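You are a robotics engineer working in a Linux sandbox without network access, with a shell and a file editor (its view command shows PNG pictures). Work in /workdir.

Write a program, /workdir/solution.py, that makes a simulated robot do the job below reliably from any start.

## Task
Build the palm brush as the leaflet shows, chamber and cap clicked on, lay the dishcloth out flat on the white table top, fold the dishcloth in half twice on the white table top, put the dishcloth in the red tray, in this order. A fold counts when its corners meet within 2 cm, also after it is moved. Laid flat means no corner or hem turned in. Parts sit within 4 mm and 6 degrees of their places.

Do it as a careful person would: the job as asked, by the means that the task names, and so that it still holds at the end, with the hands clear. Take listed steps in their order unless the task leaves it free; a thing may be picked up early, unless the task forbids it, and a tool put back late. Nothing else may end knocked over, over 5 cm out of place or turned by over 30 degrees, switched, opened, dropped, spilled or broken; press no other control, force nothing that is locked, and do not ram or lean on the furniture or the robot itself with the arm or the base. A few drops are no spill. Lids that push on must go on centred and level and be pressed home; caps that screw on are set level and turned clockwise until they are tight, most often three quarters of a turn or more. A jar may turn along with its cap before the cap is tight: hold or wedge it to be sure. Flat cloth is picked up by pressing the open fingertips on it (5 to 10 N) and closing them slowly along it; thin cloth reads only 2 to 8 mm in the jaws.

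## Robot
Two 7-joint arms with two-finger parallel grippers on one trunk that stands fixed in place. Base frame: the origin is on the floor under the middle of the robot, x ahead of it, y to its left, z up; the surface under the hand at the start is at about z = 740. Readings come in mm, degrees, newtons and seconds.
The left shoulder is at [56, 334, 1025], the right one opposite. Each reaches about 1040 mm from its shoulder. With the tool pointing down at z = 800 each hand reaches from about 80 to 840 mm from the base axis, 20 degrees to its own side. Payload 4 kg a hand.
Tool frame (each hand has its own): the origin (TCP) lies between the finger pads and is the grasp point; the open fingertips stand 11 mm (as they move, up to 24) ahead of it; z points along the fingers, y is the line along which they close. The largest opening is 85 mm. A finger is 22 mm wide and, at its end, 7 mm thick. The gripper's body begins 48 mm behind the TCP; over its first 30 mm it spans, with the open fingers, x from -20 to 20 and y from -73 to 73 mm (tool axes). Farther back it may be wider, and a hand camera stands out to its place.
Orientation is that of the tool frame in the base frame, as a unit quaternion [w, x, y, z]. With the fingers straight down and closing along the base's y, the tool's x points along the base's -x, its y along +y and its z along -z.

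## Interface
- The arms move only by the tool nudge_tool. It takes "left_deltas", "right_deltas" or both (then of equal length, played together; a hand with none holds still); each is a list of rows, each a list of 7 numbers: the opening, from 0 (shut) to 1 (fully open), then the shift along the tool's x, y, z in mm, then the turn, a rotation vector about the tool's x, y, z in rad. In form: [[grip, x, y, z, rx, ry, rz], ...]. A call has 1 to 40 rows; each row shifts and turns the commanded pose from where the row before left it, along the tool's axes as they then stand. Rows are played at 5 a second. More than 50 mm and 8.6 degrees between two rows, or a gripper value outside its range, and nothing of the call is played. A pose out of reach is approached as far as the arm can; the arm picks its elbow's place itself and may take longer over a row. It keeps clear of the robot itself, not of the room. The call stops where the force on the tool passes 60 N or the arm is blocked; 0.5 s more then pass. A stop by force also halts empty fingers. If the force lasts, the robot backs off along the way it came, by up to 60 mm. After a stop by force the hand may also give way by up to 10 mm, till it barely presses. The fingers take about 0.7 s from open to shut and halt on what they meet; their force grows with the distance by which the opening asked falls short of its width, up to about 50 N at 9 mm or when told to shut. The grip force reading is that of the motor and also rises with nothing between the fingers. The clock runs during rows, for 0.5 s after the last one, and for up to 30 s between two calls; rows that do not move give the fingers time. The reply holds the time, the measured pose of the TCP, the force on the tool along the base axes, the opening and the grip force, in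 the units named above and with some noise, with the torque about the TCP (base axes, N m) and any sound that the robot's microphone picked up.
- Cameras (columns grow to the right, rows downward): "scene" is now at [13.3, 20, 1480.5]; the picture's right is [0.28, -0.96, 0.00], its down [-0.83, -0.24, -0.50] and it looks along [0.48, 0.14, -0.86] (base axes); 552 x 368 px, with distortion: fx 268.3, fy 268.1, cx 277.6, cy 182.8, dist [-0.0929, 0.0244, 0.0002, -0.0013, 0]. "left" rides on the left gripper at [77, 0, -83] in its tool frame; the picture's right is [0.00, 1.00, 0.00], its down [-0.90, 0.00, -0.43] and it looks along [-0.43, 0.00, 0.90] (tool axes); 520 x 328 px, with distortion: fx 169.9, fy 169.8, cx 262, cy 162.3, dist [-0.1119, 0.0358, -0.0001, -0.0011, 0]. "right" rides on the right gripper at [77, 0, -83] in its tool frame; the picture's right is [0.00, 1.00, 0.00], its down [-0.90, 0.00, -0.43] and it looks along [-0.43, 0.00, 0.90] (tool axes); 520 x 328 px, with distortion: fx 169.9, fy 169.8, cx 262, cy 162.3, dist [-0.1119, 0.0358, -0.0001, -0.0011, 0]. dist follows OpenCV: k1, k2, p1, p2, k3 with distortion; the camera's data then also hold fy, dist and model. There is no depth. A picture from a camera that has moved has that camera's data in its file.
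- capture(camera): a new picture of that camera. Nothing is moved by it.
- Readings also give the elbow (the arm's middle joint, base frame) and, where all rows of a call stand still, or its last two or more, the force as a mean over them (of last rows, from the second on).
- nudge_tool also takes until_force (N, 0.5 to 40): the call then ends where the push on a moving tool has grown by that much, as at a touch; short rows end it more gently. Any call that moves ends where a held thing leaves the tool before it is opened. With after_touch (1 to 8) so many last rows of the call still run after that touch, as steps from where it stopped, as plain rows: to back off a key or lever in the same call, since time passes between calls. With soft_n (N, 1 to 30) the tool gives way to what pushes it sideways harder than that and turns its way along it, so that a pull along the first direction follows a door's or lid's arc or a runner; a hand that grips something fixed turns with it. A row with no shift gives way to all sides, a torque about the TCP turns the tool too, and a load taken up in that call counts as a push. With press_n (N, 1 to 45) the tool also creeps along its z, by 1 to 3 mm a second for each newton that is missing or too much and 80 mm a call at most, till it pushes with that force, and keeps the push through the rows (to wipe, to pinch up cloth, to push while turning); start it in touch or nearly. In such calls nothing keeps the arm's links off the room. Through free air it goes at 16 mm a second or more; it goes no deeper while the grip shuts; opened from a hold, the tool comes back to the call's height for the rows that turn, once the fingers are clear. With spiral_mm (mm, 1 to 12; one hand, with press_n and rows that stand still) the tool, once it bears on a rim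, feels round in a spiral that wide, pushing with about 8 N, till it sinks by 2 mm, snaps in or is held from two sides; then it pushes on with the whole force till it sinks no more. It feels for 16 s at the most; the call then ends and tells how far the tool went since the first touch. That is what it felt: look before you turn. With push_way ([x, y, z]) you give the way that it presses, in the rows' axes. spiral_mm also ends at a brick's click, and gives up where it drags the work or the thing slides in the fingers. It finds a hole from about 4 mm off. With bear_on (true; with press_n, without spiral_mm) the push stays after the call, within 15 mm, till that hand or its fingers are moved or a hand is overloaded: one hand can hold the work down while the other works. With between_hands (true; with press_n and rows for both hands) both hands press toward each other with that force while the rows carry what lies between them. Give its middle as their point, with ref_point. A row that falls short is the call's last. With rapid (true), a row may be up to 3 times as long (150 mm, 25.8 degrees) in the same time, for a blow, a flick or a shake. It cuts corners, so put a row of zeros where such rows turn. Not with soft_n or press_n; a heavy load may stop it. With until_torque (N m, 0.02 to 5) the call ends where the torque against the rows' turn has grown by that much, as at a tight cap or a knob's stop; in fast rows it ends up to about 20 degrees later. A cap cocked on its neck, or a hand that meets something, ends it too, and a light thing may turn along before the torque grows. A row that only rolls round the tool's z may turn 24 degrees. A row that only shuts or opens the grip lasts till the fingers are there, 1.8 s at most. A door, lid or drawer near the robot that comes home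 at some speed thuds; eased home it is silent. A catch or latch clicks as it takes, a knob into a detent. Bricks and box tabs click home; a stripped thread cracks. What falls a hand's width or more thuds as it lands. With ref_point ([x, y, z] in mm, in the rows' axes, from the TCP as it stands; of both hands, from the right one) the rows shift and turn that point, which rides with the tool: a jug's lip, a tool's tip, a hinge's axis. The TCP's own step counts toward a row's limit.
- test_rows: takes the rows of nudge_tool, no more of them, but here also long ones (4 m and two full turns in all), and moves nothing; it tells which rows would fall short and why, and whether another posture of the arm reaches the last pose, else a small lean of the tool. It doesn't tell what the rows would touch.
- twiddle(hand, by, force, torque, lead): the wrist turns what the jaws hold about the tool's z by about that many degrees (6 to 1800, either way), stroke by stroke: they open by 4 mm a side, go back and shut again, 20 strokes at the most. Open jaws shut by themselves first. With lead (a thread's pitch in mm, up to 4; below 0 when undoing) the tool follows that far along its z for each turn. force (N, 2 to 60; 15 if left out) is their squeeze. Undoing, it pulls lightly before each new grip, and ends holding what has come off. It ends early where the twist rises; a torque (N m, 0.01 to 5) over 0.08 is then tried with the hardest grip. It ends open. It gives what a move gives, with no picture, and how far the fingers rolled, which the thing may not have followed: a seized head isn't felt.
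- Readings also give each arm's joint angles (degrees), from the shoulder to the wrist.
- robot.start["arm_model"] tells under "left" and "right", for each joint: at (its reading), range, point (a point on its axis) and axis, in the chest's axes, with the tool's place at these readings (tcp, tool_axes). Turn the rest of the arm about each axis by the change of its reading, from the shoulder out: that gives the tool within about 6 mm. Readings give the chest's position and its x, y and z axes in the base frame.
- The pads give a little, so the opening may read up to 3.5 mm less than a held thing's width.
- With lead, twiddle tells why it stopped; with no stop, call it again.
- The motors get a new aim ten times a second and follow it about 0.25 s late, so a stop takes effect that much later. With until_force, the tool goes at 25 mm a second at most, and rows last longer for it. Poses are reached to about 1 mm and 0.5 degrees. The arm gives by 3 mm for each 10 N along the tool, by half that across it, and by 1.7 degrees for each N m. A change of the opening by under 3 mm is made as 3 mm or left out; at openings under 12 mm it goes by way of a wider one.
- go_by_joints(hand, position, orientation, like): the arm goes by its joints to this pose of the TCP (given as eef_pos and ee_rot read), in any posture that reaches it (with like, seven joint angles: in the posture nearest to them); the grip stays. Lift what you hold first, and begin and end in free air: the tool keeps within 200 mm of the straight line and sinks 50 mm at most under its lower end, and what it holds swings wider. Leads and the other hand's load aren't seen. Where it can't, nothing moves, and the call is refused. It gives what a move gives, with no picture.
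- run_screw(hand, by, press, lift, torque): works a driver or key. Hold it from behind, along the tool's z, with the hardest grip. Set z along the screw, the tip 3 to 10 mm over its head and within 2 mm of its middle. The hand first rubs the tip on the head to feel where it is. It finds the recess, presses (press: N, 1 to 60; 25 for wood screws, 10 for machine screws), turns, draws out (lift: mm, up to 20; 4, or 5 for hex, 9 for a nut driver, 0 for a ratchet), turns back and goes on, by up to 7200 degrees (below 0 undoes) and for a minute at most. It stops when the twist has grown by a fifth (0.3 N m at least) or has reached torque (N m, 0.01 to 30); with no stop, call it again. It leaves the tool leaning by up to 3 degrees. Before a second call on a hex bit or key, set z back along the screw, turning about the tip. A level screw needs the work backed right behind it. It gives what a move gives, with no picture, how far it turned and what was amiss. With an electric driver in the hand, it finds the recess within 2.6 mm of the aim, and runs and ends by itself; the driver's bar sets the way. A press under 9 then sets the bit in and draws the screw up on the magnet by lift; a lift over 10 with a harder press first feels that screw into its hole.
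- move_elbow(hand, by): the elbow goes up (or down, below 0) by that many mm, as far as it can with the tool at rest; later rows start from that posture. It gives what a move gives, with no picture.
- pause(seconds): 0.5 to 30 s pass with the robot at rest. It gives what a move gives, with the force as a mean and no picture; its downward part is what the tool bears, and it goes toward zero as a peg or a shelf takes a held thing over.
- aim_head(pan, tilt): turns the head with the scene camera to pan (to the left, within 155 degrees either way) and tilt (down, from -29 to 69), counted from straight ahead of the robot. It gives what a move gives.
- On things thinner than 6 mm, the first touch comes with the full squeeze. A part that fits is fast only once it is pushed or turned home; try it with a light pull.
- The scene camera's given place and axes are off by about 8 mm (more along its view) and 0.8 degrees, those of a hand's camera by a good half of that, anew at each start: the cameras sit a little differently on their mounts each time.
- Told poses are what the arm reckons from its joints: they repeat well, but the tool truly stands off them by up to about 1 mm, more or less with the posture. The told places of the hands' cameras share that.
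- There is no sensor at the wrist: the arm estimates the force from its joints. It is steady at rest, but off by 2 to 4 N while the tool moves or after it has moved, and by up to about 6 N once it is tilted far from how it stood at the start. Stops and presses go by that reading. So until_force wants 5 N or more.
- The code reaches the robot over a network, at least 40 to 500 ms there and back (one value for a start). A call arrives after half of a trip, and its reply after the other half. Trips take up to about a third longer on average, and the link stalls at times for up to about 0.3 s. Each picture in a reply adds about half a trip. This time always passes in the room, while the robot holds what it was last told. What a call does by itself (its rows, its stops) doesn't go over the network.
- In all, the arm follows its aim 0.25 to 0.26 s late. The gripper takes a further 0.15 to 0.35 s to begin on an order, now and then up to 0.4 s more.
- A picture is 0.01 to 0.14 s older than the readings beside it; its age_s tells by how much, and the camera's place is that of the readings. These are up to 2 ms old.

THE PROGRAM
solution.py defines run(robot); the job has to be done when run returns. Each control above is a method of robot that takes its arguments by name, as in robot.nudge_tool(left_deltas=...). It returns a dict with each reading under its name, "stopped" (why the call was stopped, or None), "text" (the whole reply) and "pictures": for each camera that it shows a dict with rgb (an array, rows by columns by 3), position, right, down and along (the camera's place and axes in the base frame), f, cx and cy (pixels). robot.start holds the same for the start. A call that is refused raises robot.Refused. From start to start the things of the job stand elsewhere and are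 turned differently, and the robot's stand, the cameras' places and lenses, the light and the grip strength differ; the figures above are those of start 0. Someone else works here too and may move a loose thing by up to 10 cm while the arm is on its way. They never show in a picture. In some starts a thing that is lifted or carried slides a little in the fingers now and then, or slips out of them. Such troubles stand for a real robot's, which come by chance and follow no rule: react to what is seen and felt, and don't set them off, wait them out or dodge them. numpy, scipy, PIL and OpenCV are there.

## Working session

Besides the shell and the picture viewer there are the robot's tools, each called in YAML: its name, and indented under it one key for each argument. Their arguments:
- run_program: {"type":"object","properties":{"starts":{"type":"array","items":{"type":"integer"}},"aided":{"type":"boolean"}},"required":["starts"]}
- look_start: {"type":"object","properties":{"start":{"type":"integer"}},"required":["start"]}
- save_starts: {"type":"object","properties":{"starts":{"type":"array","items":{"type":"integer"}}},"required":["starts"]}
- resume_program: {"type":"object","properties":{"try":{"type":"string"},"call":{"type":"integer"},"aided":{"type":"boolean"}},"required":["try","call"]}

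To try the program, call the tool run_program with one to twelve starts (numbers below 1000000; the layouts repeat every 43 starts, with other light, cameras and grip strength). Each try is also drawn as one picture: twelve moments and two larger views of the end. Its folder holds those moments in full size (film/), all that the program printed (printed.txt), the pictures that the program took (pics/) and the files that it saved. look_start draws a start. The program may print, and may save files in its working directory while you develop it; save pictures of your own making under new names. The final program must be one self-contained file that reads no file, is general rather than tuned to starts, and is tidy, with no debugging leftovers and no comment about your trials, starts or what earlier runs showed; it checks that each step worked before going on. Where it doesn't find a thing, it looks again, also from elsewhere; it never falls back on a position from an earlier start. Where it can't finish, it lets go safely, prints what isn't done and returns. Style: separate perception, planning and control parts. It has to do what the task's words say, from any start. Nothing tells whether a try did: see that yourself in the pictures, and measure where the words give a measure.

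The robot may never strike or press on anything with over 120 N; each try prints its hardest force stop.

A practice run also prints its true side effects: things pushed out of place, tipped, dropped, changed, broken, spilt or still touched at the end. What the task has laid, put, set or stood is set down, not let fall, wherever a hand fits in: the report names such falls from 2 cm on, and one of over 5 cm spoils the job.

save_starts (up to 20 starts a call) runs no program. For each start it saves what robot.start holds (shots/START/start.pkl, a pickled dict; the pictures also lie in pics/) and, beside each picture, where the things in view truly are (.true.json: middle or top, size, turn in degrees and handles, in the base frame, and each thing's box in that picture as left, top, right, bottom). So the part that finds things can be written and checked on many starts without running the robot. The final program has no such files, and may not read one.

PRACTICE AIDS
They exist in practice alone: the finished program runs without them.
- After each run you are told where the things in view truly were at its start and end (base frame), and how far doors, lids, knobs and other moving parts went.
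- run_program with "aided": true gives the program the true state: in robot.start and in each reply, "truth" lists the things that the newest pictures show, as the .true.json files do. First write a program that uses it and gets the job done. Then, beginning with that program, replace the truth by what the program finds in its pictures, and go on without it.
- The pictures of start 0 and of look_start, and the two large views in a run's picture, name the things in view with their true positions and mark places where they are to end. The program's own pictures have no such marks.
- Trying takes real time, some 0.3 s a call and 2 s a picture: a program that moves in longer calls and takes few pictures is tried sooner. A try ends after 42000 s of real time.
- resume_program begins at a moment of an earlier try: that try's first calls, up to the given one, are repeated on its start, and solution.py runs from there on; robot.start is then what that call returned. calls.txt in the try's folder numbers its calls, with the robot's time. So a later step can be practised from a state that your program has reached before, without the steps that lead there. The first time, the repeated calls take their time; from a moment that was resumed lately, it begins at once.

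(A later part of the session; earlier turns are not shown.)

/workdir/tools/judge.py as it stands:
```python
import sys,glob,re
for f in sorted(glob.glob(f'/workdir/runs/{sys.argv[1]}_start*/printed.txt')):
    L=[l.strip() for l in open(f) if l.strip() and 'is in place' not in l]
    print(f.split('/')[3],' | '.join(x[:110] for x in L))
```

run_program:
  starts: [1000,1001,1002,1003,1004,1005,1006,1007,1008,1009]

```text
start 1000: the program ran to its end; ended at 607 s after 317 calls; force stops 0; side effects: none; picture: runs/159_start1000/film.png
truly, at the start (base frame, mm): drip dish middle [494.0, -93.0, 756.0], turned 60.0 degrees; drain grid middle [531.0, 149.0, 748.0], turned 82.0 degrees; bristle head middle [622.0, 153.0, 758.0], turned -47.0 degrees; soap chamber middle [654.0, 9.0, 759.0], turned -167.0 degrees; push cap middle [541.0, 238.0, 750.0], turned -91.0 degrees; dishcloth middle [541.0, -285.0, 760.0], its own corners [[486.0, -238.0, 741.0], [504.0, -342.0, 741.0], [641.0, -360.0, 741.0], [616.0, -161.0, 741.0]], 35% lying open; white table top top [610.0, 150.0, 740.0], turned 90.0 degrees; set tray top [367.0, 141.0, 744.0], turned -88.0 degrees; red tray middle [367.0, 141.0, 754.0], turned -88.0 degrees; sandal soap middle [455.0, 315.0, 749.0], turned -81.0 degrees; rose soap middle [370.0, 315.0, 749.0], turned -95.0 degrees; sampler box right side middle [422.0, 414.0, 741.0], turned to -0.0 degrees (shut 90.0, open 0.0); sampler box right back ear middle [511.0, 414.0, 741.0], turned to 0.0 degrees (shut 90.0, open 0.0)
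truly, at the end (base frame, mm): drip dish middle [494.0, -93.0, 756.0], turned 60.0 degrees; bristle head middle [495.0, -94.0, 782.0], turned -73.0 degrees; soap chamber middle [495.0, -94.0, 812.0], turned 162.0 degrees; push cap middle [495.0, -94.0, 835.0], turned -123.0 degrees; dishcloth middle [377.0, 134.0, 748.0], its own corners [[448.0, 201.0, 750.0], [454.0, 199.0, 745.0], [454.0, 199.0, 747.0], [451.0, 200.0, 748.0]], 26% lying open; white table top top [610.0, 150.0, 740.0], turned 90.0 degrees; set tray top [367.0, 141.0, 744.0], turned -88.0 degrees; sampler box left side middle [422.0, 626.0, 741.0], turned to -0.0 degrees (shut 90.0, open 0.0); sampler box left front ear middle [332.0, 626.0, 741.0], turned to -0.0 degrees (shut 90.0, open 0.0); sampler box middle [422.0, 520.0, 741.0], turned -90.0 degrees; sampler box front wall middle [333.0, 520.0, 741.0], turned to -0.0 degrees (shut 90.0, open 0.0); neem soap middle [415.0, 725.0, 749.0], turned -88.0 degrees; sampler box wall top middle [305.0, 520.0, 741.0], turned to -0.0 degrees (shut 90.0, open 0.0); lemon soap middle [330.0, 725.0, 749.0], turned -102.0 degrees; sampler box left back ear middle [511.0, 626.0, 741.0], turned to 0.0 degrees (shut 90.0, open 0.0); sampler box inner wall middle [277.0, 520.0, 741.0], turned to -0.0 degrees (shut 90.0, open 0.0)
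truly, parts that move: sampler box right side turns from 90 (shut) to 0 (open) degrees: -0 at the start, -0 to -0 on the way, -0 at the end; sampler box right back ear turns from 90 (shut) to 0 (open) degrees: 0 at the start, 0 to 0 on the way, 0 at the end; sampler box left side turns from 90 (shut) to 0 (open) degrees: -0 at the start, -0 to -0 on the way, -0 at the end; sampler box left front ear turns from 90 (shut) to 0 (open) degrees: -0 at the start, -0 to -0 on the way, -0 at the end; sampler box front wall turns from 90 (shut) to 0 (open) degrees: -0 at the start, -0 to -0 on the way, -0 at the end; sampler box wall top turns from 90 (shut) to 0 (open) degrees: -0 at the start, -0 to -0 on the way, -0 at the end; sampler box left back ear turns from 90 (shut) to 0 (open) degrees: 0 at the start, 0 to 0 on the way, 0 at the end; sampler box right front ear turns from 90 (shut) to 0 (open) degrees: -0 at the start, -0 to -0 on the way, -0 at the end
The drain grid is in place.
The bristle head is in place.
The soap chamber is in place.
The push cap is in place.
check the brush: the brush stood 2.3 mm off the middle
The job is done.

start 1001: the program ran to its end; ended at 640 s after 310 calls; force stops 0; side effects: none; picture: runs/159_start1001/film.png
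truly, at the start (base frame, mm): drip dish middle [598.0, 162.0, 756.0], turned 177.0 degrees; drain grid middle [693.0, 291.0, 748.0], turned -3.0 degrees; bristle head middle [672.0, 23.0, 758.0], turned 85.0 degrees; soap chamber middle [462.0, 242.0, 759.0], turned -82.0 degrees; push cap middle [530.0, 49.0, 750.0], turned 153.0 degrees; dishcloth middle [574.0, -253.0, 760.0], its own corners [[547.0, -237.0, 741.0], [535.0, -316.0, 741.0], [671.0, -327.0, 741.0], [645.0, -142.0, 744.0]], 27% lying open; white table top top [610.0, 150.0, 740.0], turned 90.0 degrees; set tray top [339.0, 79.0, 744.0], turned -83.0 degrees; sandal soap middle [455.0, 315.0, 749.0], turned -81.0 degrees; rose soap middle [370.0, 315.0, 749.0], turned -95.0 degrees; sampler box right back ear middle [511.0, 414.0, 741.0], turned to 0.0 degrees (shut 90.0, open 0.0); sampler box right side middle [422.0, 414.0, 741.0], turned to -0.0 degrees (shut 90.0, open 0.0); red tray middle [339.0, 79.0, 754.0], turned -83.0 degrees; sampler box right lid wing middle [598.0, 425.0, 741.0], turned to 0.0 degrees (shut 90.0, open 0.0); sampler box right front ear middle [332.0, 414.0, 741.0], turned to -0.0 degrees (shut 90.0, open 0.0); sampler box back wall middle [511.0, 520.0, 741.0], turned to -0.0 degrees (shut 90.0, open 0.0)
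truly, at the end (base frame, mm): drip dish middle [599.0, 161.0, 756.0], turned 177.0 degrees; bristle head middle [599.0, 163.0, 782.0], turned -176.0 degrees; soap chamber middle [599.0, 163.0, 812.0], turned -89.0 degrees; push cap middle [599.0, 163.0, 835.0], turned 165.0 degrees; dishcloth middle [342.0, 67.0, 748.0], its own corners [[406.0, 144.0, 749.0], [405.0, 143.0, 745.0], [407.0, 143.0, 747.0], [409.0, 142.0, 748.0]], 26% lying open; white table top top [610.0, 150.0, 740.0], turned 90.0 degrees; set tray top [339.0, 79.0, 744.0], turned -83.0 degrees; sampler box left side middle [422.0, 626.0, 741.0], turned to -0.0 degrees (shut 90.0, open 0.0); sampler box left front ear middle [332.0, 626.0, 741.0], turned to -0.0 degrees (shut 90.0, open 0.0); sampler box middle [422.0, 520.0, 741.0], turned -90.0 degrees; sampler box front wall middle [333.0, 520.0, 741.0], turned to -0.0 degrees (shut 90.0, open 0.0); neem soap middle [415.0, 725.0, 749.0], turned -88.0 degrees; sampler box wall top middle [305.0, 520.0, 741.0], turned to -0.0 degrees (shut 90.0, open 0.0); lemon soap middle [330.0, 725.0, 749.0], turned -102.0 degrees; sampler box left back ear middle [511.0, 626.0, 741.0], turned to 0.0 degrees (shut 90.0, open 0.0); sampler box inner wall middle [277.0, 520.0, 741.0], turned to -0.0 degrees (shut 90.0, open 0.0)
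truly, parts that move: sampler box right back ear turns from 90 (shut) to 0 (open) degrees: 0 at the start, 0 to 0 on the way, 0 at the end; sampler box right side turns from 90 (shut) to 0 (open) degrees: -0 at the start, -0 to -0 on the way, -0 at the end; sampler box right lid wing turns from 90 (shut) to 0 (open) degrees: 0 at the start, 0 to 0 on the way, 0 at the end; sampler box right front ear turns from 90 (shut) to 0 (open) degrees: -0 at the start, -0 to -0 on the way, -0 at the end; sampler box back wall turns from 90 (shut) to 0 (open) degrees: -0 at the start, -0 to -0 on the way, -0 at the end; sampler box left side turns from 90 (shut) to 0 (open) degrees: -0 at the start, -0 to -0 on the way, -0 at the end; sampler box left front ear turns from 90 (shut) to 0 (open) degrees: -0 at the start, -0 to -0 on the way, -0 at the end; sampler box front wall turns from 90 (shut) to 0 (open) degrees: -0 at the start, -0 to -0 on the way, -0 at the end
The drain grid is in place.
The bristle head is in place.
The soap chamber is in place.
The push cap is in place.
check the brush: the brush stood 2.3 mm off the middle
The job is done.

start 1002: the program ran to its end; ended at 690 s after 365 calls; force stops 0; side effects: none; picture: runs/159_start1002/film.png
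truly, at the start (base frame, mm): drip dish middle [736.0, -165.0, 756.0], turned 85.0 degrees; drain grid middle [721.0, 27.0, 748.0], turned -14.0 degrees; bristle head middle [638.0, 33.0, 758.0], turned 93.0 degrees; soap chamber middle [749.0, 210.0, 759.0], turned -101.0 degrees; push cap middle [698.0, -70.0, 750.0], turned -26.0 degrees; dishcloth middle [665.0, -376.0, 759.0], its own corners [[644.0, -336.0, 741.0], [617.0, -421.0, 741.0], [729.0, -464.0, 741.0], [750.0, -277.0, 741.0]], 28% lying open; white table top top [710.0, 50.0, 740.0], turned 90.0 degrees; set tray top [439.0, 23.0, 744.0], turned -93.0 degrees; rose soap middle [470.0, 215.0, 749.0], turned -95.0 degrees; sandal soap middle [555.0, 215.0, 749.0], turned -81.0 degrees; sampler box right side middle [522.0, 314.0, 741.0], turned to -0.0 degrees (shut 90.0, open 0.0); sampler box right front ear middle [432.0, 314.0, 741.0], turned to -0.0 degrees (shut 90.0, open 0.0); sampler box right back ear middle [611.0, 314.0, 741.0], turned to 0.0 degrees (shut 90.0, open 0.0); red tray middle [439.0, 23.0, 754.0], turned -93.0 degrees; sampler box middle [522.0, 420.0, 741.0], turned -90.0 degrees; sampler box right lid wing middle [698.0, 325.0, 741.0], turned to 0.0 degrees (shut 90.0, open 0.0)
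truly, at the end (base frame, mm): drip dish middle [737.0, -165.0, 756.0], turned 85.0 degrees; bristle head middle [737.0, -165.0, 782.0], turned 73.0 degrees; soap chamber middle [737.0, -165.0, 812.0], turned 178.0 degrees; push cap middle [737.0, -165.0, 835.0], turned -36.0 degrees; dishcloth middle [442.0, 24.0, 748.0], its own corners [[520.0, 82.0, 749.0], [522.0, 84.0, 745.0], [524.0, 82.0, 746.0], [521.0, 81.0, 748.0]], 26% lying open; white table top top [710.0, 50.0, 740.0], turned 90.0 degrees; set tray top [439.0, 23.0, 744.0], turned -93.0 degrees; lemon soap middle [430.0, 625.0, 749.0], turned -102.0 degrees; sampler box left front ear middle [432.0, 526.0, 741.0], turned to -0.0 degrees (shut 90.0, open 0.0); neem soap middle [515.0, 625.0, 749.0], turned -88.0 degrees; sampler box left side middle [522.0, 526.0, 741.0], turned to -0.0 degrees (shut 90.0, open 0.0); sampler box inner wall middle [378.0, 420.0, 741.0], turned to -0.0 degrees (shut 90.0, open 0.0); sampler box wall top middle [405.0, 420.0, 741.0], turned to -0.0 degrees (shut 90.0, open 0.0); sampler box front wall middle [433.0, 420.0, 741.0], turned to -0.0 degrees (shut 90.0, open 0.0); pumice middle [600.0, 625.0, 749.0], turned -74.0 degrees; sampler box middle [522.0, 420.0, 741.0], turned -90.0 degrees
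truly, parts that move: sampler box right side turns from 90 (shut) to 0 (open) degrees: -0 at the start, -0 to -0 on the way, -0 at the end; sampler box right front ear turns from 90 (shut) to 0 (open) degrees: -0 at the start, -0 to -0 on the way, -0 at the end; sampler box right back ear turns from 90 (shut) to 0 (open) degrees: 0 at the start, 0 to 0 on the way, 0 at the end; sampler box right lid wing turns from 90 (shut) to 0 (open) degrees: 0 at the start, 0 to 0 on the way, 0 at the end; sampler box left front ear turns from 90 (shut) to 0 (open) degrees: -0 at the start, -0 to -0 on the way, -0 at the end; sampler box left side turns from 90 (shut) to 0 (open) degrees: -0 at the start, -0 to -0 on the way, -0 at the end; sampler box inner wall turns from 90 (shut) to 0 (open) degrees: -0 at the start, -0 to -0 on the way, -0 at the end; sampler box wall top turns from 90 (shut) to 0 (open) degrees: -0 at the start, -0 to -0 on the way, -0 at the end
The drain grid is in place.
The bristle head is in place.
fit the soap chamber: the soap chamber slipped out of the fingers
fit the soap chamber: the soap chamber slipped out of the fingers
The soap chamber is in place.
The push cap is in place.
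check the brush: the brush stood 2.7 mm off the middle
The job is done.

start 1003: the program ran to its end; ended at 593 s after 317 calls; force stops 0; side effects: none; picture: runs/159_start1003/film.png
truly, at the start (base frame, mm): drip dish middle [567.0, -60.0, 756.0], turned -49.0 degrees; drain grid middle [581.0, 265.0, 748.0], turned 173.0 degrees; bristle head middle [557.0, 49.0, 758.0], turned -153.0 degrees; soap chamber middle [694.0, 266.0, 759.0], turned 155.0 degrees; push cap middle [642.0, 45.0, 750.0], turned 15.0 degrees; dishcloth middle [592.0, -280.0, 758.0], its own corners [[552.0, -240.0, 743.0], [530.0, -334.0, 743.0], [693.0, -393.0, 741.0], [642.0, -160.0, 741.0]], 36% lying open; white table top top [610.0, 150.0, 740.0], turned 90.0 degrees; set tray top [368.0, 86.0, 744.0], turned -104.0 degrees; red tray middle [368.0, 86.0, 754.0], turned -104.0 degrees; sandal soap middle [455.0, 315.0, 749.0], turned -81.0 degrees; rose soap middle [370.0, 315.0, 749.0], turned -95.0 degrees; brush leaflet middle [863.0, 15.0, 873.0], turned -84.0 degrees; sampler box right side middle [422.0, 414.0, 741.0], turned to -0.0 degrees (shut 90.0, open 0.0); sampler box right back ear middle [511.0, 414.0, 741.0], turned to 0.0 degrees (shut 90.0, open 0.0); sampler box right front ear middle [332.0, 414.0, 741.0], turned to -0.0 degrees (shut 90.0, open 0.0)
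truly, at the end (base frame, mm): drip dish middle [568.0, -60.0, 756.0], turned -49.0 degrees; bristle head middle [569.0, -60.0, 782.0], turned -162.0 degrees; soap chamber middle [569.0, -60.0, 812.0], turned -138.0 degrees; push cap middle [569.0, -60.0, 835.0], turned 4.0 degrees; dishcloth middle [372.0, 88.0, 748.0], its own corners [[457.0, 141.0, 749.0], [457.0, 142.0, 745.0], [457.0, 142.0, 747.0], [458.0, 140.0, 747.0]], 26% lying open; white table top top [610.0, 150.0, 740.0], turned 90.0 degrees; set tray top [368.0, 87.0, 744.0], turned -104.0 degrees; sampler box left side middle [422.0, 626.0, 741.0], turned to -0.0 degrees (shut 90.0, open 0.0); sampler box left front ear middle [332.0, 626.0, 741.0], turned to -0.0 degrees (shut 90.0, open 0.0); sampler box middle [422.0, 520.0, 741.0], turned -90.0 degrees; sampler box front wall middle [333.0, 520.0, 741.0], turned to -0.0 degrees (shut 90.0, open 0.0); neem soap middle [415.0, 725.0, 749.0], turned -88.0 degrees; sampler box wall top middle [305.0, 520.0, 741.0], turned to -0.0 degrees (shut 90.0, open 0.0); lemon soap middle [330.0, 725.0, 749.0], turned -102.0 degrees; sampler box left back ear middle [511.0, 626.0, 741.0], turned to 0.0 degrees (shut 90.0, open 0.0); sampler box inner wall middle [277.0, 520.0, 741.0], turned to -0.0 degrees (shut 90.0, open 0.0)
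truly, parts that move: sampler box right side turns from 90 (shut) to 0 (open) degrees: -0 at the start, -0 to -0 on the way, -0 at the end; sampler box right back ear turns from 90 (shut) to 0 (open) degrees: 0 at the start, 0 to 0 on the way, 0 at the end; sampler box right front ear turns from 90 (shut) to 0 (open) degrees: -0 at the start, -0 to -0 on the way, -0 at the end; sampler box left side turns from 90 (shut) to 0 (open) degrees: -0 at the start, -0 to -0 on the way, -0 at the end; sampler box left front ear turns from 90 (shut) to 0 (open) degrees: -0 at the start, -0 to -0 on the way, -0 at the end; sampler box front wall turns from 90 (shut) to 0 (open) degrees: -0 at the start, -0 to -0 on the way, -0 at the end; sampler box wall top turns from 90 (shut) to 0 (open) degrees: -0 at the start, -0 to -0 on the way, -0 at the end; sampler box left back ear turns from 90 (shut) to 0 (open) degrees: 0 at the start, 0 to 0 on the way, 0 at the end
The drain grid is in place.
The bristle head is in place.
The soap chamber is in place.
The push cap is in place.
check the brush: the brush stood 2.1 mm off the middle
The job is done.

start 1004: the program ran to its end; ended at 631 s after 300 calls; force stops 0; side effects: none; picture: runs/159_start1004/film.png
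truly, at the start (base frame, mm): drip dish middle [563.0, -34.0, 756.0], turned 178.0 degrees; drain grid middle [676.0, 215.0, 748.0], turned 172.0 degrees; bristle head middle [514.0, 226.0, 758.0], turned -7.0 degrees; soap chamber middle [659.0, 38.0, 759.0], turned 99.0 degrees; push cap middle [559.0, 47.0, 750.0], turned -152.0 degrees; dishcloth middle [552.0, -240.0, 760.0], its own corners [[514.0, -217.0, 741.0], [525.0, -306.0, 741.0], [634.0, -307.0, 741.0], [617.0, -109.0, 741.0]], 32% lying open; white table top top [610.0, 150.0, 740.0], turned 90.0 degrees; set tray top [336.0, 89.0, 744.0], turned -87.0 degrees; sandal soap middle [455.0, 315.0, 749.0], turned -81.0 degrees; rose soap middle [370.0, 315.0, 749.0], turned -95.0 degrees; sampler box right back ear middle [511.0, 414.0, 741.0], turned to 0.0 degrees (shut 90.0, open 0.0); sampler box right side middle [422.0, 414.0, 741.0], turned to -0.0 degrees (shut 90.0, open 0.0); red tray middle [336.0, 89.0, 754.0], turned -87.0 degrees; sampler box right lid wing middle [598.0, 425.0, 741.0], turned to 0.0 degrees (shut 90.0, open 0.0); sampler box right front ear middle [332.0, 414.0, 741.0], turned to -0.0 degrees (shut 90.0, open 0.0); sampler box back wall middle [511.0, 520.0, 741.0], turned to -0.0 degrees (shut 90.0, open 0.0)
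truly, at the end (base frame, mm): drip dish middle [564.0, -34.0, 756.0], turned 178.0 degrees; bristle head middle [564.0, -34.0, 782.0], turned -29.0 degrees; soap chamber middle [564.0, -34.0, 812.0], turned 74.0 degrees; push cap middle [564.0, -34.0, 835.0], turned -157.0 degrees; dishcloth middle [345.0, 77.0, 748.0], its own corners [[410.0, 152.0, 749.0], [418.0, 147.0, 745.0], [416.0, 148.0, 748.0], [413.0, 149.0, 749.0]], 27% lying open; white table top top [610.0, 150.0, 740.0], turned 90.0 degrees; set tray top [336.0, 89.0, 744.0], turned -87.0 degrees; sampler box left side middle [422.0, 626.0, 741.0], turned to -0.0 degrees (shut 90.0, open 0.0); sampler box left front ear middle [332.0, 626.0, 741.0], turned to -0.0 degrees (shut 90.0, open 0.0); sampler box middle [422.0, 520.0, 741.0], turned -90.0 degrees; sampler box front wall middle [333.0, 520.0, 741.0], turned to -0.0 degrees (shut 90.0, open 0.0); neem soap middle [415.0, 725.0, 749.0], turned -88.0 degrees; sampler box wall top middle [305.0, 520.0, 741.0], turned to -0.0 degrees (shut 90.0, open 0.0); lemon soap middle [330.0, 725.0, 749.0], turned -102.0 degrees; sampler box left back ear middle [511.0, 626.0, 741.0], turned to 0.0 degrees (shut 90.0, open 0.0); sampler box inner wall middle [277.0, 520.0, 741.0], turned to -0.0 degrees (shut 90.0, open 0.0)
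truly, parts that move: sampler box right back ear turns from 90 (shut) to 0 (open) degrees: 0 at the start, 0 to 0 on the way, 0 at the end; sampler box right side turns from 90 (shut) to 0 (open) degrees: -0 at the start, -0 to -0 on the way, -0 at the end; sampler box right lid wing turns from 90 (shut) to 0 (open) degrees: 0 at the start, 0 to 0 on the way, 0 at the end; sampler box right front ear turns from 90 (shut) to 0 (open) degrees: -0 at the start, -0 to -0 on the way, -0 at the end; sampler box back wall turns from 90 (shut) to 0 (open) degrees: -0 at the start, -0 to -0 on the way, -0 at the end; sampler box left side turns from 90 (shut) to 0 (open) degrees: -0 at the start, -0 to -0 on the way, -0 at the end; sampler box left front ear turns from 90 (shut) to 0 (open) degrees: -0 at the start, -0 to -0 on the way, -0 at the end; sampler box front wall turns from 90 (shut) to 0 (open) degrees: -0 at the start, -0 to -0 on the way, -0 at the end
The drain grid is in place.
The bristle head is in place.
The soap chamber is in place.
The push cap is in place.
check the brush: the brush stood 2.7 mm off the middle
The job is done.

start 1005: the program ran to its end; ended at 558 s after 296 calls; force stops 0; side effects: none; picture: runs/159_start1005/film.png
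truly, at the start (base frame, mm): drip dish middle [572.0, 68.0, 756.0], turned -90.0 degrees; drain grid middle [645.0, 156.0, 748.0], turned 85.0 degrees; bristle head middle [679.0, 0.0, 758.0], turned 30.0 degrees; soap chamber middle [669.0, 234.0, 759.0], turned 22.0 degrees; push cap middle [504.0, -42.0, 750.0], turned -47.0 degrees; dishcloth middle [583.0, -246.0, 760.0], its own corners [[555.0, -193.0, 741.0], [529.0, -290.0, 741.0], [643.0, -319.0, 741.0], [662.0, -128.0, 741.0]], 34% lying open; white table top top [610.0, 200.0, 740.0], turned 90.0 degrees; set tray top [364.0, 125.0, 744.0], turned -86.0 degrees; sandal soap middle [455.0, 365.0, 749.0], turned -81.0 degrees; rose soap middle [370.0, 365.0, 749.0], turned -95.0 degrees; red tray middle [364.0, 125.0, 754.0], turned -86.0 degrees; sampler box right side middle [422.0, 464.0, 741.0], turned to -0.0 degrees (shut 90.0, open 0.0); sampler box right back ear middle [511.0, 464.0, 741.0], turned to 0.0 degrees (shut 90.0, open 0.0); sampler box right front ear middle [332.0, 464.0, 741.0], turned to -0.0 degrees (shut 90.0, open 0.0); sampler box right lid wing middle [598.0, 475.0, 741.0], turned to 0.0 degrees (shut 90.0, open 0.0); sampler box middle [422.0, 570.0, 741.0], turned -90.0 degrees
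truly, at the end (base frame, mm): drip dish middle [572.0, 68.0, 756.0], turned -90.0 degrees; bristle head middle [571.0, 68.0, 782.0], turned -49.0 degrees; soap chamber middle [571.0, 68.0, 812.0], turned 13.0 degrees; push cap middle [571.0, 68.0, 835.0], turned -32.0 degrees; dishcloth middle [368.0, 131.0, 748.0], its own corners [[423.0, 207.0, 750.0], [423.0, 219.0, 745.0], [422.0, 217.0, 747.0], [426.0, 208.0, 749.0]], 27% lying open; white table top top [610.0, 200.0, 740.0], turned 90.0 degrees; set tray top [364.0, 125.0, 744.0], turned -86.0 degrees; sampler box middle [422.0, 570.0, 741.0], turned -90.0 degrees; sampler box front wall middle [333.0, 570.0, 741.0], turned to -0.0 degrees (shut 90.0, open 0.0); sampler box left side middle [422.0, 676.0, 741.0], turned to -0.0 degrees (shut 90.0, open 0.0); sampler box wall top middle [305.0, 570.0, 741.0], turned to -0.0 degrees (shut 90.0, open 0.0); sampler box left front ear middle [332.0, 676.0, 741.0], turned to -0.0 degrees (shut 90.0, open 0.0); sampler box inner wall middle [278.0, 570.0, 741.0], turned to -0.0 degrees (shut 90.0, open 0.0); sampler box back wall middle [512.0, 570.0, 741.0], turned to -0.0 degrees (shut 90.0, open 0.0); sampler box right side middle [422.0, 464.0, 741.0], turned to -0.0 degrees (shut 90.0, open 0.0); sampler box left back ear middle [511.0, 676.0, 741.0], turned to 0.0 degrees (shut 90.0, open 0.0)
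truly, parts that move: sampler box right side turns from 90 (shut) to 0 (open) degrees: -0 at the start, -0 to -0 on the way, -0 at the end; sampler box right back ear turns from 90 (shut) to 0 (open) degrees: 0 at the start, 0 to 0 on the way, 0 at the end; sampler box right front ear turns from 90 (shut) to 0 (open) degrees: -0 at the start, -0 to -0 on the way, -0 at the end; sampler box right lid wing turns from 90 (shut) to 0 (open) degrees: 0 at the start, 0 to 0 on the way, 0 at the end; sampler box front wall turns from 90 (shut) to 0 (open) degrees: -0 at the start, -0 to -0 on the way, -0 at the end; sampler box left side turns from 90 (shut) to 0 (open) degrees: -0 at the start, -0 to -0 on the way, -0 at the end; sampler box wall top turns from 90 (shut) to 0 (open) degrees: -0 at the start, -0 to -0 on the way, -0 at the end; sampler box left front ear turns from 90 (shut) to 0 (open) degrees: -0 at the start, -0 to -0 on the way, -0 at the end
The drain grid is in place.
The bristle head is in place.
The soap chamber is in place.
The push cap is in place.
check the brush: the brush stood 2.0 mm off the middle
The job is done.

start 1006: the program ran to its end; ended at 635 s after 317 calls; force stops 0; side effects: none; picture: runs/159_start1006/film.png
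truly, at the start (base frame, mm): drip dish middle [648.0, 122.0, 756.0], turned 112.0 degrees; drain grid middle [749.0, 167.0, 748.0], turned -24.0 degrees; bristle head middle [639.0, 241.0, 758.0], turned -82.0 degrees; soap chamber middle [569.0, -15.0, 759.0], turned -118.0 degrees; push cap middle [690.0, -15.0, 750.0], turned -50.0 degrees; dishcloth middle [713.0, -197.0, 758.0], its own corners [[679.0, -175.0, 741.0], [677.0, -260.0, 741.0], [814.0, -248.0, 741.0], [730.0, -69.0, 741.0]], 36% lying open; white table top top [710.0, 200.0, 740.0], turned 90.0 degrees; set tray top [431.0, 141.0, 744.0], turned -89.0 degrees; rose soap middle [470.0, 365.0, 749.0], turned -95.0 degrees; sandal soap middle [555.0, 365.0, 749.0], turned -81.0 degrees; sampler box right side middle [522.0, 464.0, 741.0], turned to -0.0 degrees (shut 90.0, open 0.0); sampler box right front ear middle [432.0, 464.0, 741.0], turned to -0.0 degrees (shut 90.0, open 0.0); red tray middle [431.0, 141.0, 754.0], turned -89.0 degrees; sampler box right back ear middle [611.0, 464.0, 741.0], turned to 0.0 degrees (shut 90.0, open 0.0); sampler box middle [522.0, 570.0, 741.0], turned -90.0 degrees; sampler box right lid wing middle [698.0, 475.0, 741.0], turned to 0.0 degrees (shut 90.0, open 0.0)
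truly, at the end (base frame, mm): drip dish middle [648.0, 122.0, 756.0], turned 112.0 degrees; bristle head middle [649.0, 121.0, 782.0], turned -94.0 degrees; soap chamber middle [649.0, 121.0, 812.0], turned -104.0 degrees; push cap middle [649.0, 121.0, 835.0], turned -56.0 degrees; dishcloth middle [438.0, 151.0, 748.0], its own corners [[499.0, 224.0, 750.0], [497.0, 236.0, 745.0], [496.0, 235.0, 747.0], [503.0, 222.0, 749.0]], 27% lying open; white table top top [710.0, 200.0, 740.0], turned 90.0 degrees; set tray top [431.0, 141.0, 744.0], turned -89.0 degrees; sampler box inner wall middle [378.0, 570.0, 741.0], turned to -0.0 degrees (shut 90.0, open 0.0); sampler box wall top middle [405.0, 570.0, 741.0], turned to -0.0 degrees (shut 90.0, open 0.0); sampler box front wall middle [433.0, 570.0, 741.0], turned to -0.0 degrees (shut 90.0, open 0.0); sampler box left front ear middle [432.0, 676.0, 741.0], turned to -0.0 degrees (shut 90.0, open 0.0); sampler box middle [522.0, 570.0, 741.0], turned -90.0 degrees; sampler box right front ear middle [432.0, 464.0, 741.0], turned to -0.0 degrees (shut 90.0, open 0.0); sampler box left side middle [522.0, 676.0, 741.0], turned to -0.0 degrees (shut 90.0, open 0.0); lemon soap middle [430.0, 775.0, 749.0], turned -102.0 degrees; sampler box right side middle [522.0, 464.0, 741.0], turned to -0.0 degrees (shut 90.0, open 0.0)
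truly, parts that move: sampler box right side turns from 90 (shut) to 0 (open) degrees: -0 at the start, -0 to -0 on the way, -0 at the end; sampler box right front ear turns from 90 (shut) to 0 (open) degrees: -0 at the start, -0 to -0 on the way, -0 at the end; sampler box right back ear turns from 90 (shut) to 0 (open) degrees: 0 at the start, 0 to 0 on the way, 0 at the end; sampler box right lid wing turns from 90 (shut) to 0 (open) degrees: 0 at the start, 0 to 0 on the way, 0 at the end; sampler box inner wall turns from 90 (shut) to 0 (open) degrees: -0 at the start, -0 to -0 on the way, -0 at the end; sampler box wall top turns from 90 (shut) to 0 (open) degrees: -0 at the start, -0 to -0 on the way, -0 at the end; sampler box front wall turns from 90 (shut) to 0 (open) degrees: -0 at the start, -0 to -0 on the way, -0 at the end; sampler box left front ear turns from 90 (shut) to 0 (open) degrees: -0 at the start, -0 to -0 on the way, -0 at the end
The drain grid is in place.
The bristle head is in place.
The soap chamber is in place.
The push cap is in place.
The job is done.

start 1007: the program ran to its end; ended at 718 s after 340 calls; force stops 0; side effects: none; picture: runs/159_start1007/film.png
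truly, at the start (base frame, mm): drip dish middle [522.0, 57.0, 756.0], turned 26.0 degrees; drain grid middle [664.0, 95.0, 748.0], turned -6.0 degrees; bristle head middle [565.0, 299.0, 758.0], turned 40.0 degrees; soap chamber middle [681.0, -78.0, 759.0], turned -55.0 degrees; push cap middle [575.0, 177.0, 750.0], turned 73.0 degrees; dishcloth middle [598.0, -283.0, 761.0], its own corners [[552.0, -252.0, 741.0], [571.0, -349.0, 741.0], [671.0, -359.0, 741.0], [627.0, -143.0, 741.0]], 36% lying open; white table top top [610.0, 150.0, 740.0], turned 90.0 degrees; set tray top [354.0, -2.0, 744.0], turned -89.0 degrees; sandal soap middle [455.0, 315.0, 749.0], turned -81.0 degrees; rose soap middle [370.0, 315.0, 749.0], turned -95.0 degrees; sampler box right back ear middle [511.0, 414.0, 741.0], turned to 0.0 degrees (shut 90.0, open 0.0); sampler box right side middle [422.0, 414.0, 741.0], turned to -0.0 degrees (shut 90.0, open 0.0); sampler box right lid wing middle [598.0, 425.0, 741.0], turned to 0.0 degrees (shut 90.0, open 0.0); sampler box right front ear middle [332.0, 414.0, 741.0], turned to -0.0 degrees (shut 90.0, open 0.0); red tray middle [354.0, -2.0, 754.0], turned -89.0 degrees; sampler box back wall middle [511.0, 520.0, 741.0], turned to -0.0 degrees (shut 90.0, open 0.0)
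truly, at the end (base frame, mm): drip dish middle [522.0, 57.0, 756.0], turned 26.0 degrees; bristle head middle [522.0, 56.0, 782.0], turned 18.0 degrees; soap chamber middle [522.0, 56.0, 812.0], turned -36.0 degrees; push cap middle [522.0, 56.0, 835.0], turned 56.0 degrees; dishcloth middle [355.0, -3.0, 748.0], its own corners [[424.0, 63.0, 751.0], [422.0, 76.0, 745.0], [421.0, 75.0, 747.0], [426.0, 64.0, 748.0]], 27% lying open; white table top top [610.0, 150.0, 740.0], turned 90.0 degrees; set tray top [354.0, -2.0, 744.0], turned -89.0 degrees; sampler box left side middle [422.0, 626.0, 741.0], turned to -0.0 degrees (shut 90.0, open 0.0); sampler box left front ear middle [332.0, 626.0, 741.0], turned to -0.0 degrees (shut 90.0, open 0.0); sampler box middle [422.0, 520.0, 741.0], turned -90.0 degrees; sampler box front wall middle [333.0, 520.0, 741.0], turned to -0.0 degrees (shut 90.0, open 0.0); neem soap middle [415.0, 725.0, 749.0], turned -88.0 degrees; sampler box wall top middle [305.0, 520.0, 741.0], turned to -0.0 degrees (shut 90.0, open 0.0); lemon soap middle [330.0, 725.0, 749.0], turned -102.0 degrees; sampler box left back ear middle [511.0, 626.0, 741.0], turned to 0.0 degrees (shut 90.0, open 0.0); sampler box inner wall middle [277.0, 520.0, 741.0], turned to -0.0 degrees (shut 90.0, open 0.0)
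truly, parts that move: sampler box right back ear turns from 90 (shut) to 0 (open) degrees: 0 at the start, 0 to 0 on the way, 0 at the end; sampler box right side turns from 90 (shut) to 0 (open) degrees: -0 at the start, -0 to -0 on the way, -0 at the end; sampler box right lid wing turns from 90 (shut) to 0 (open) degrees: 0 at the start, 0 to 0 on the way, 0 at the end; sampler box right front ear turns from 90 (shut) to 0 (open) degrees: -0 at the start, -0 to -0 on the way, -0 at the end; sampler box back wall turns from 90 (shut) to 0 (open) degrees: -0 at the start, -0 to -0 on the way, -0 at the end; sampler box left side turns from 90 (shut) to 0 (open) degrees: -0 at the start, -0 to -0 on the way, -0 at the end; sampler box left front ear turns from 90 (shut) to 0 (open) degrees: -0 at the start, -0 to -0 on the way, -0 at the end; sampler box front wall turns from 90 (shut) to 0 (open) degrees: -0 at the start, -0 to -0 on the way, -0 at the end
The drain grid is in place.
fit the bristle head: the bristle head slipped out of the fingers
The bristle head is in place.
The soap chamber is in place.
fit the push cap: the fingers missed the push cap
The push cap is in place.
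check the brush: the brush stood 2.5 mm off the middle
The job is done.

start 1008: the program ran to its end; ended at 632 s after 316 calls; force stops 0; side effects: none; picture: runs/159_start1008/film.png
truly, at the start (base frame, mm): drip dish middle [604.0, -54.0, 756.0], turned 121.0 degrees; drain grid middle [650.0, 207.0, 748.0], turned -12.0 degrees; bristle head middle [572.0, 323.0, 758.0], turned -74.0 degrees; soap chamber middle [539.0, 141.0, 759.0], turned -14.0 degrees; push cap middle [634.0, 117.0, 750.0], turned -48.0 degrees; dishcloth middle [570.0, -272.0, 759.0], its own corners [[499.0, -212.0, 741.0], [533.0, -332.0, 741.0], [695.0, -354.0, 741.0], [594.0, -142.0, 741.0]], 37% lying open; white table top top [610.0, 150.0, 740.0], turned 90.0 degrees; set tray top [351.0, 129.0, 744.0], turned -88.0 degrees; red tray middle [351.0, 129.0, 754.0], turned -88.0 degrees; sandal soap middle [455.0, 315.0, 749.0], turned -81.0 degrees; rose soap middle [370.0, 315.0, 749.0], turned -95.0 degrees; sampler box right side middle [422.0, 414.0, 741.0], turned to -0.0 degrees (shut 90.0, open 0.0); sampler box right back ear middle [511.0, 414.0, 741.0], turned to 0.0 degrees (shut 90.0, open 0.0); sampler box right front ear middle [332.0, 414.0, 741.0], turned to -0.0 degrees (shut 90.0, open 0.0); sampler box right lid wing middle [598.0, 425.0, 741.0], turned to 0.0 degrees (shut 90.0, open 0.0)
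truly, at the end (base frame, mm): drip dish middle [604.0, -54.0, 756.0], turned 121.0 degrees; bristle head middle [604.0, -54.0, 782.0], turned -107.0 degrees; soap chamber middle [604.0, -54.0, 812.0], turned -26.0 degrees; push cap middle [604.0, -54.0, 835.0], turned -62.0 degrees; dishcloth middle [369.0, 153.0, 748.0], its own corners [[441.0, 221.0, 756.0], [436.0, 226.0, 745.0], [437.0, 222.0, 746.0], [443.0, 222.0, 748.0]], 27% lying open; white table top top [610.0, 150.0, 740.0], turned 90.0 degrees; set tray top [351.0, 129.0, 744.0], turned -88.0 degrees; sampler box left side middle [422.0, 626.0, 741.0], turned to -0.0 degrees (shut 90.0, open 0.0); sampler box left front ear middle [332.0, 626.0, 741.0], turned to -0.0 degrees (shut 90.0, open 0.0); sampler box middle [422.0, 520.0, 741.0], turned -90.0 degrees; sampler box front wall middle [333.0, 520.0, 741.0], turned to -0.0 degrees (shut 90.0, open 0.0); neem soap middle [415.0, 725.0, 749.0], turned -88.0 degrees; sampler box wall top middle [305.0, 520.0, 741.0], turned to -0.0 degrees (shut 90.0, open 0.0); lemon soap middle [330.0, 725.0, 749.0], turned -102.0 degrees; sampler box left back ear middle [511.0, 626.0, 741.0], turned to 0.0 degrees (shut 90.0, open 0.0); sampler box inner wall middle [278.0, 520.0, 741.0], turned to -0.0 degrees (shut 90.0, open 0.0)
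truly, parts that move: sampler box right side turns from 90 (shut) to 0 (open) degrees: -0 at the start, -0 to -0 on the way, -0 at the end; sampler box right back ear turns from 90 (shut) to 0 (open) degrees: 0 at the start, 0 to 0 on the way, 0 at the end; sampler box right front ear turns from 90 (shut) to 0 (open) degrees: -0 at the start, -0 to -0 on the way, -0 at the end; sampler box right lid wing turns from 90 (shut) to 0 (open) degrees: 0 at the start, 0 to 0 on the way, 0 at the end; sampler box left side turns from 90 (shut) to 0 (open) degrees: -0 at the start, -0 to -0 on the way, -0 at the end; sampler box left front ear turns from 90 (shut) to 0 (open) degrees: -0 at the start, -0 to -0 on the way, -0 at the end; sampler box front wall turns from 90 (shut) to 0 (open) degrees: -0 at the start, -0 to -0 on the way, -0 at the end; sampler box wall top turns from 90 (shut) to 0 (open) degrees: -0 at the start, -0 to -0 on the way, -0 at the end
The drain grid is in place.
The bristle head is in place.
The soap chamber is in place.
The push cap is in place.
check the brush: the brush stood 2.3 mm off the middle
check the brush: the brush stood 1.8 mm off the middle
The job is done.

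start 1009: the program ran to its end; ended at 670 s after 317 calls; force stops 0; side effects: none; picture: runs/159_start1009/film.png
truly, at the start (base frame, mm): drip dish middle [537.0, -22.0, 756.0], turned -94.0 degrees; drain grid middle [623.0, 270.0, 748.0], turned 114.0 degrees; bristle head middle [646.0, -7.0, 758.0], turned -83.0 degrees; soap chamber middle [581.0, 150.0, 759.0], turned 20.0 degrees; push cap middle [659.0, 187.0, 750.0], turned 16.0 degrees; dishcloth middle [576.0, -287.0, 759.0], its own corners [[551.0, -259.0, 741.0], [550.0, -340.0, 743.0], [648.0, -375.0, 741.0], [653.0, -175.0, 741.0]], 31% lying open; white table top top [610.0, 150.0, 740.0], turned 90.0 degrees; set tray top [353.0, 40.0, 744.0], turned -96.0 degrees; red tray middle [353.0, 40.0, 754.0], turned -96.0 degrees; sandal soap middle [455.0, 315.0, 749.0], turned -81.0 degrees; rose soap middle [370.0, 315.0, 749.0], turned -95.0 degrees; sampler box right side middle [422.0, 414.0, 741.0], turned to -0.0 degrees (shut 90.0, open 0.0); sampler box right back ear middle [511.0, 414.0, 741.0], turned to 0.0 degrees (shut 90.0, open 0.0); sampler box right front ear middle [332.0, 414.0, 741.0], turned to -0.0 degrees (shut 90.0, open 0.0); sampler box right lid wing middle [598.0, 425.0, 741.0], turned to 0.0 degrees (shut 90.0, open 0.0)
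truly, at the end (base frame, mm): drip dish middle [538.0, -22.0, 756.0], turned -94.0 degrees; drain grid middle [538.0, -22.0, 756.0], turned 84.0 degrees; bristle head middle [537.0, -23.0, 782.0], turned -79.0 degrees; soap chamber middle [537.0, -23.0, 812.0], turned 3.0 degrees; push cap middle [537.0, -23.0, 835.0], turned 80.0 degrees; dishcloth middle [369.0, 53.0, 748.0], its own corners [[444.0, 112.0, 752.0], [441.0, 128.0, 745.0], [442.0, 126.0, 746.0], [446.0, 113.0, 748.0]], 27% lying open; white table top top [610.0, 150.0, 740.0], turned 90.0 degrees; set tray top [353.0, 40.0, 744.0], turned -96.0 degrees; sampler box left side middle [422.0, 626.0, 741.0], turned to -0.0 degrees (shut 90.0, open 0.0); sampler box left front ear middle [332.0, 626.0, 741.0], turned to -0.0 degrees (shut 90.0, open 0.0); sampler box middle [422.0, 520.0, 741.0], turned -90.0 degrees; sampler box front wall middle [333.0, 520.0, 741.0], turned to -0.0 degrees (shut 90.0, open 0.0); neem soap middle [415.0, 725.0, 749.0], turned -88.0 degrees; sampler box wall top middle [305.0, 520.0, 741.0], turned to -0.0 degrees (shut 90.0, open 0.0); lemon soap middle [330.0, 725.0, 749.0], turned -102.0 degrees; sampler box left back ear middle [511.0, 626.0, 741.0], turned to 0.0 degrees (shut 90.0, open 0.0)
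truly, parts that move: sampler box right side turns from 90 (shut) to 0 (open) degrees: -0 at the start, -0 to -0 on the way, -0 at the end; sampler box right back ear turns from 90 (shut) to 0 (open) degrees: 0 at the start, 0 to 0 on the way, 0 at the end; sampler box right front ear turns from 90 (shut) to 0 (open) degrees: -0 at the start, -0 to -0 on the way, -0 at the end; sampler box right lid wing turns from 90 (shut) to 0 (open) degrees: 0 at the start, 0 to 0 on the way, 0 at the end; sampler box left side turns from 90 (shut) to 0 (open) degrees: -0 at the start, -0 to -0 on the way, -0 at the end; sampler box left front ear turns from 90 (shut) to 0 (open) degrees: -0 at the start, -0 to -0 on the way, -0 at the end; sampler box front wall turns from 90 (shut) to 0 (open) degrees: -0 at the start, -0 to -0 on the way, -0 at the end; sampler box wall top turns from 90 (shut) to 0 (open) degrees: -0 at the start, -0 to -0 on the way, -0 at the end
The drain grid is in place.
The bristle head is in place.
The soap chamber is in place.
fit the push cap: the fingers missed the push cap
The push cap is in place.
check the brush: the brush stood 2.1 mm off the middle
The job is done.
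```

```bash
cd /workdir && python tools/judge.py 159
```

```text
159_start1000 check the brush: the brush stood 2.3 mm off the middle | The job is done.
159_start1001 check the brush: the brush stood 2.3 mm off the middle | The job is done.
159_start1002 fit the soap chamber: the soap chamber slipped out of the fingers | fit the soap chamber: the soap chamber slipped out of the fingers | check the brush: the brush stood 2.7 mm off the middle | The job is done.
159_start1003 check the brush: the brush stood 2.1 mm off the middle | The job is done.
159_start1004 check the brush: the brush stood 2.7 mm off the middle | The job is done.
159_start1005 check the brush: the brush stood 2.0 mm off the middle | The job is done.
159_start1006 The job is done.
159_start1007 fit the bristle head: the bristle head slipped out of the fingers | fit the push cap: the fingers missed the push cap | check the brush: the brush stood 2.5 mm off the middle | The job is done.
159_start1008 check the brush: the brush stood 2.3 mm off the middle | check the brush: the brush stood 1.8 mm off the middle | The job is done.
159_start1009 fit the push cap: the fingers missed the push cap | check the brush: the brush stood 2.1 mm off the middle | The job is done.
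```

```bash
cd /workdir; ls; wc -l solution.py f/*.py; cat mk; ls -dt */ | head
```

```text
d
f
mk
pics
runs
shots
solution.py
src
start0
tools
v
  2450 solution.py
    44 f/00_head.py
   122 f/10_geometry.py
   148 f/20_view.py
    71 f/25_tray.py
   139 f/27_parts.py
   191 f/30_cloth.py
    96 f/50_reach.py
    74 f/52_brushplan.py
   351 f/54_clothplan.py
   184 f/56_edgeplan.py
   224 f/60_control.py
   117 f/62_fingers.py
    83 f/70_job.py
   252 f/72_brush.py
   303 f/74_cloth.py
    21 f/80_run.py
  4870 total
#!/bin/bash
cd /workdir
python - "$@" <<'P'
import sys,glob
s='\n\n'.join(open(f).read().rstrip('\n')+'\n' for f in sorted(glob.glob('f/*.py')))
if len(sys.argv)>1: s+='\n\n'+open('d/common.py').read()+''.join('\n'+open('d/'+n+'.py').read() for n in sys.argv[1:])
open('solution.py','w').write(s); compile(s,'solution.py','exec')
P
runs/
tools/
src/
d/
shots/
f/
v/
pics/
start0/
```

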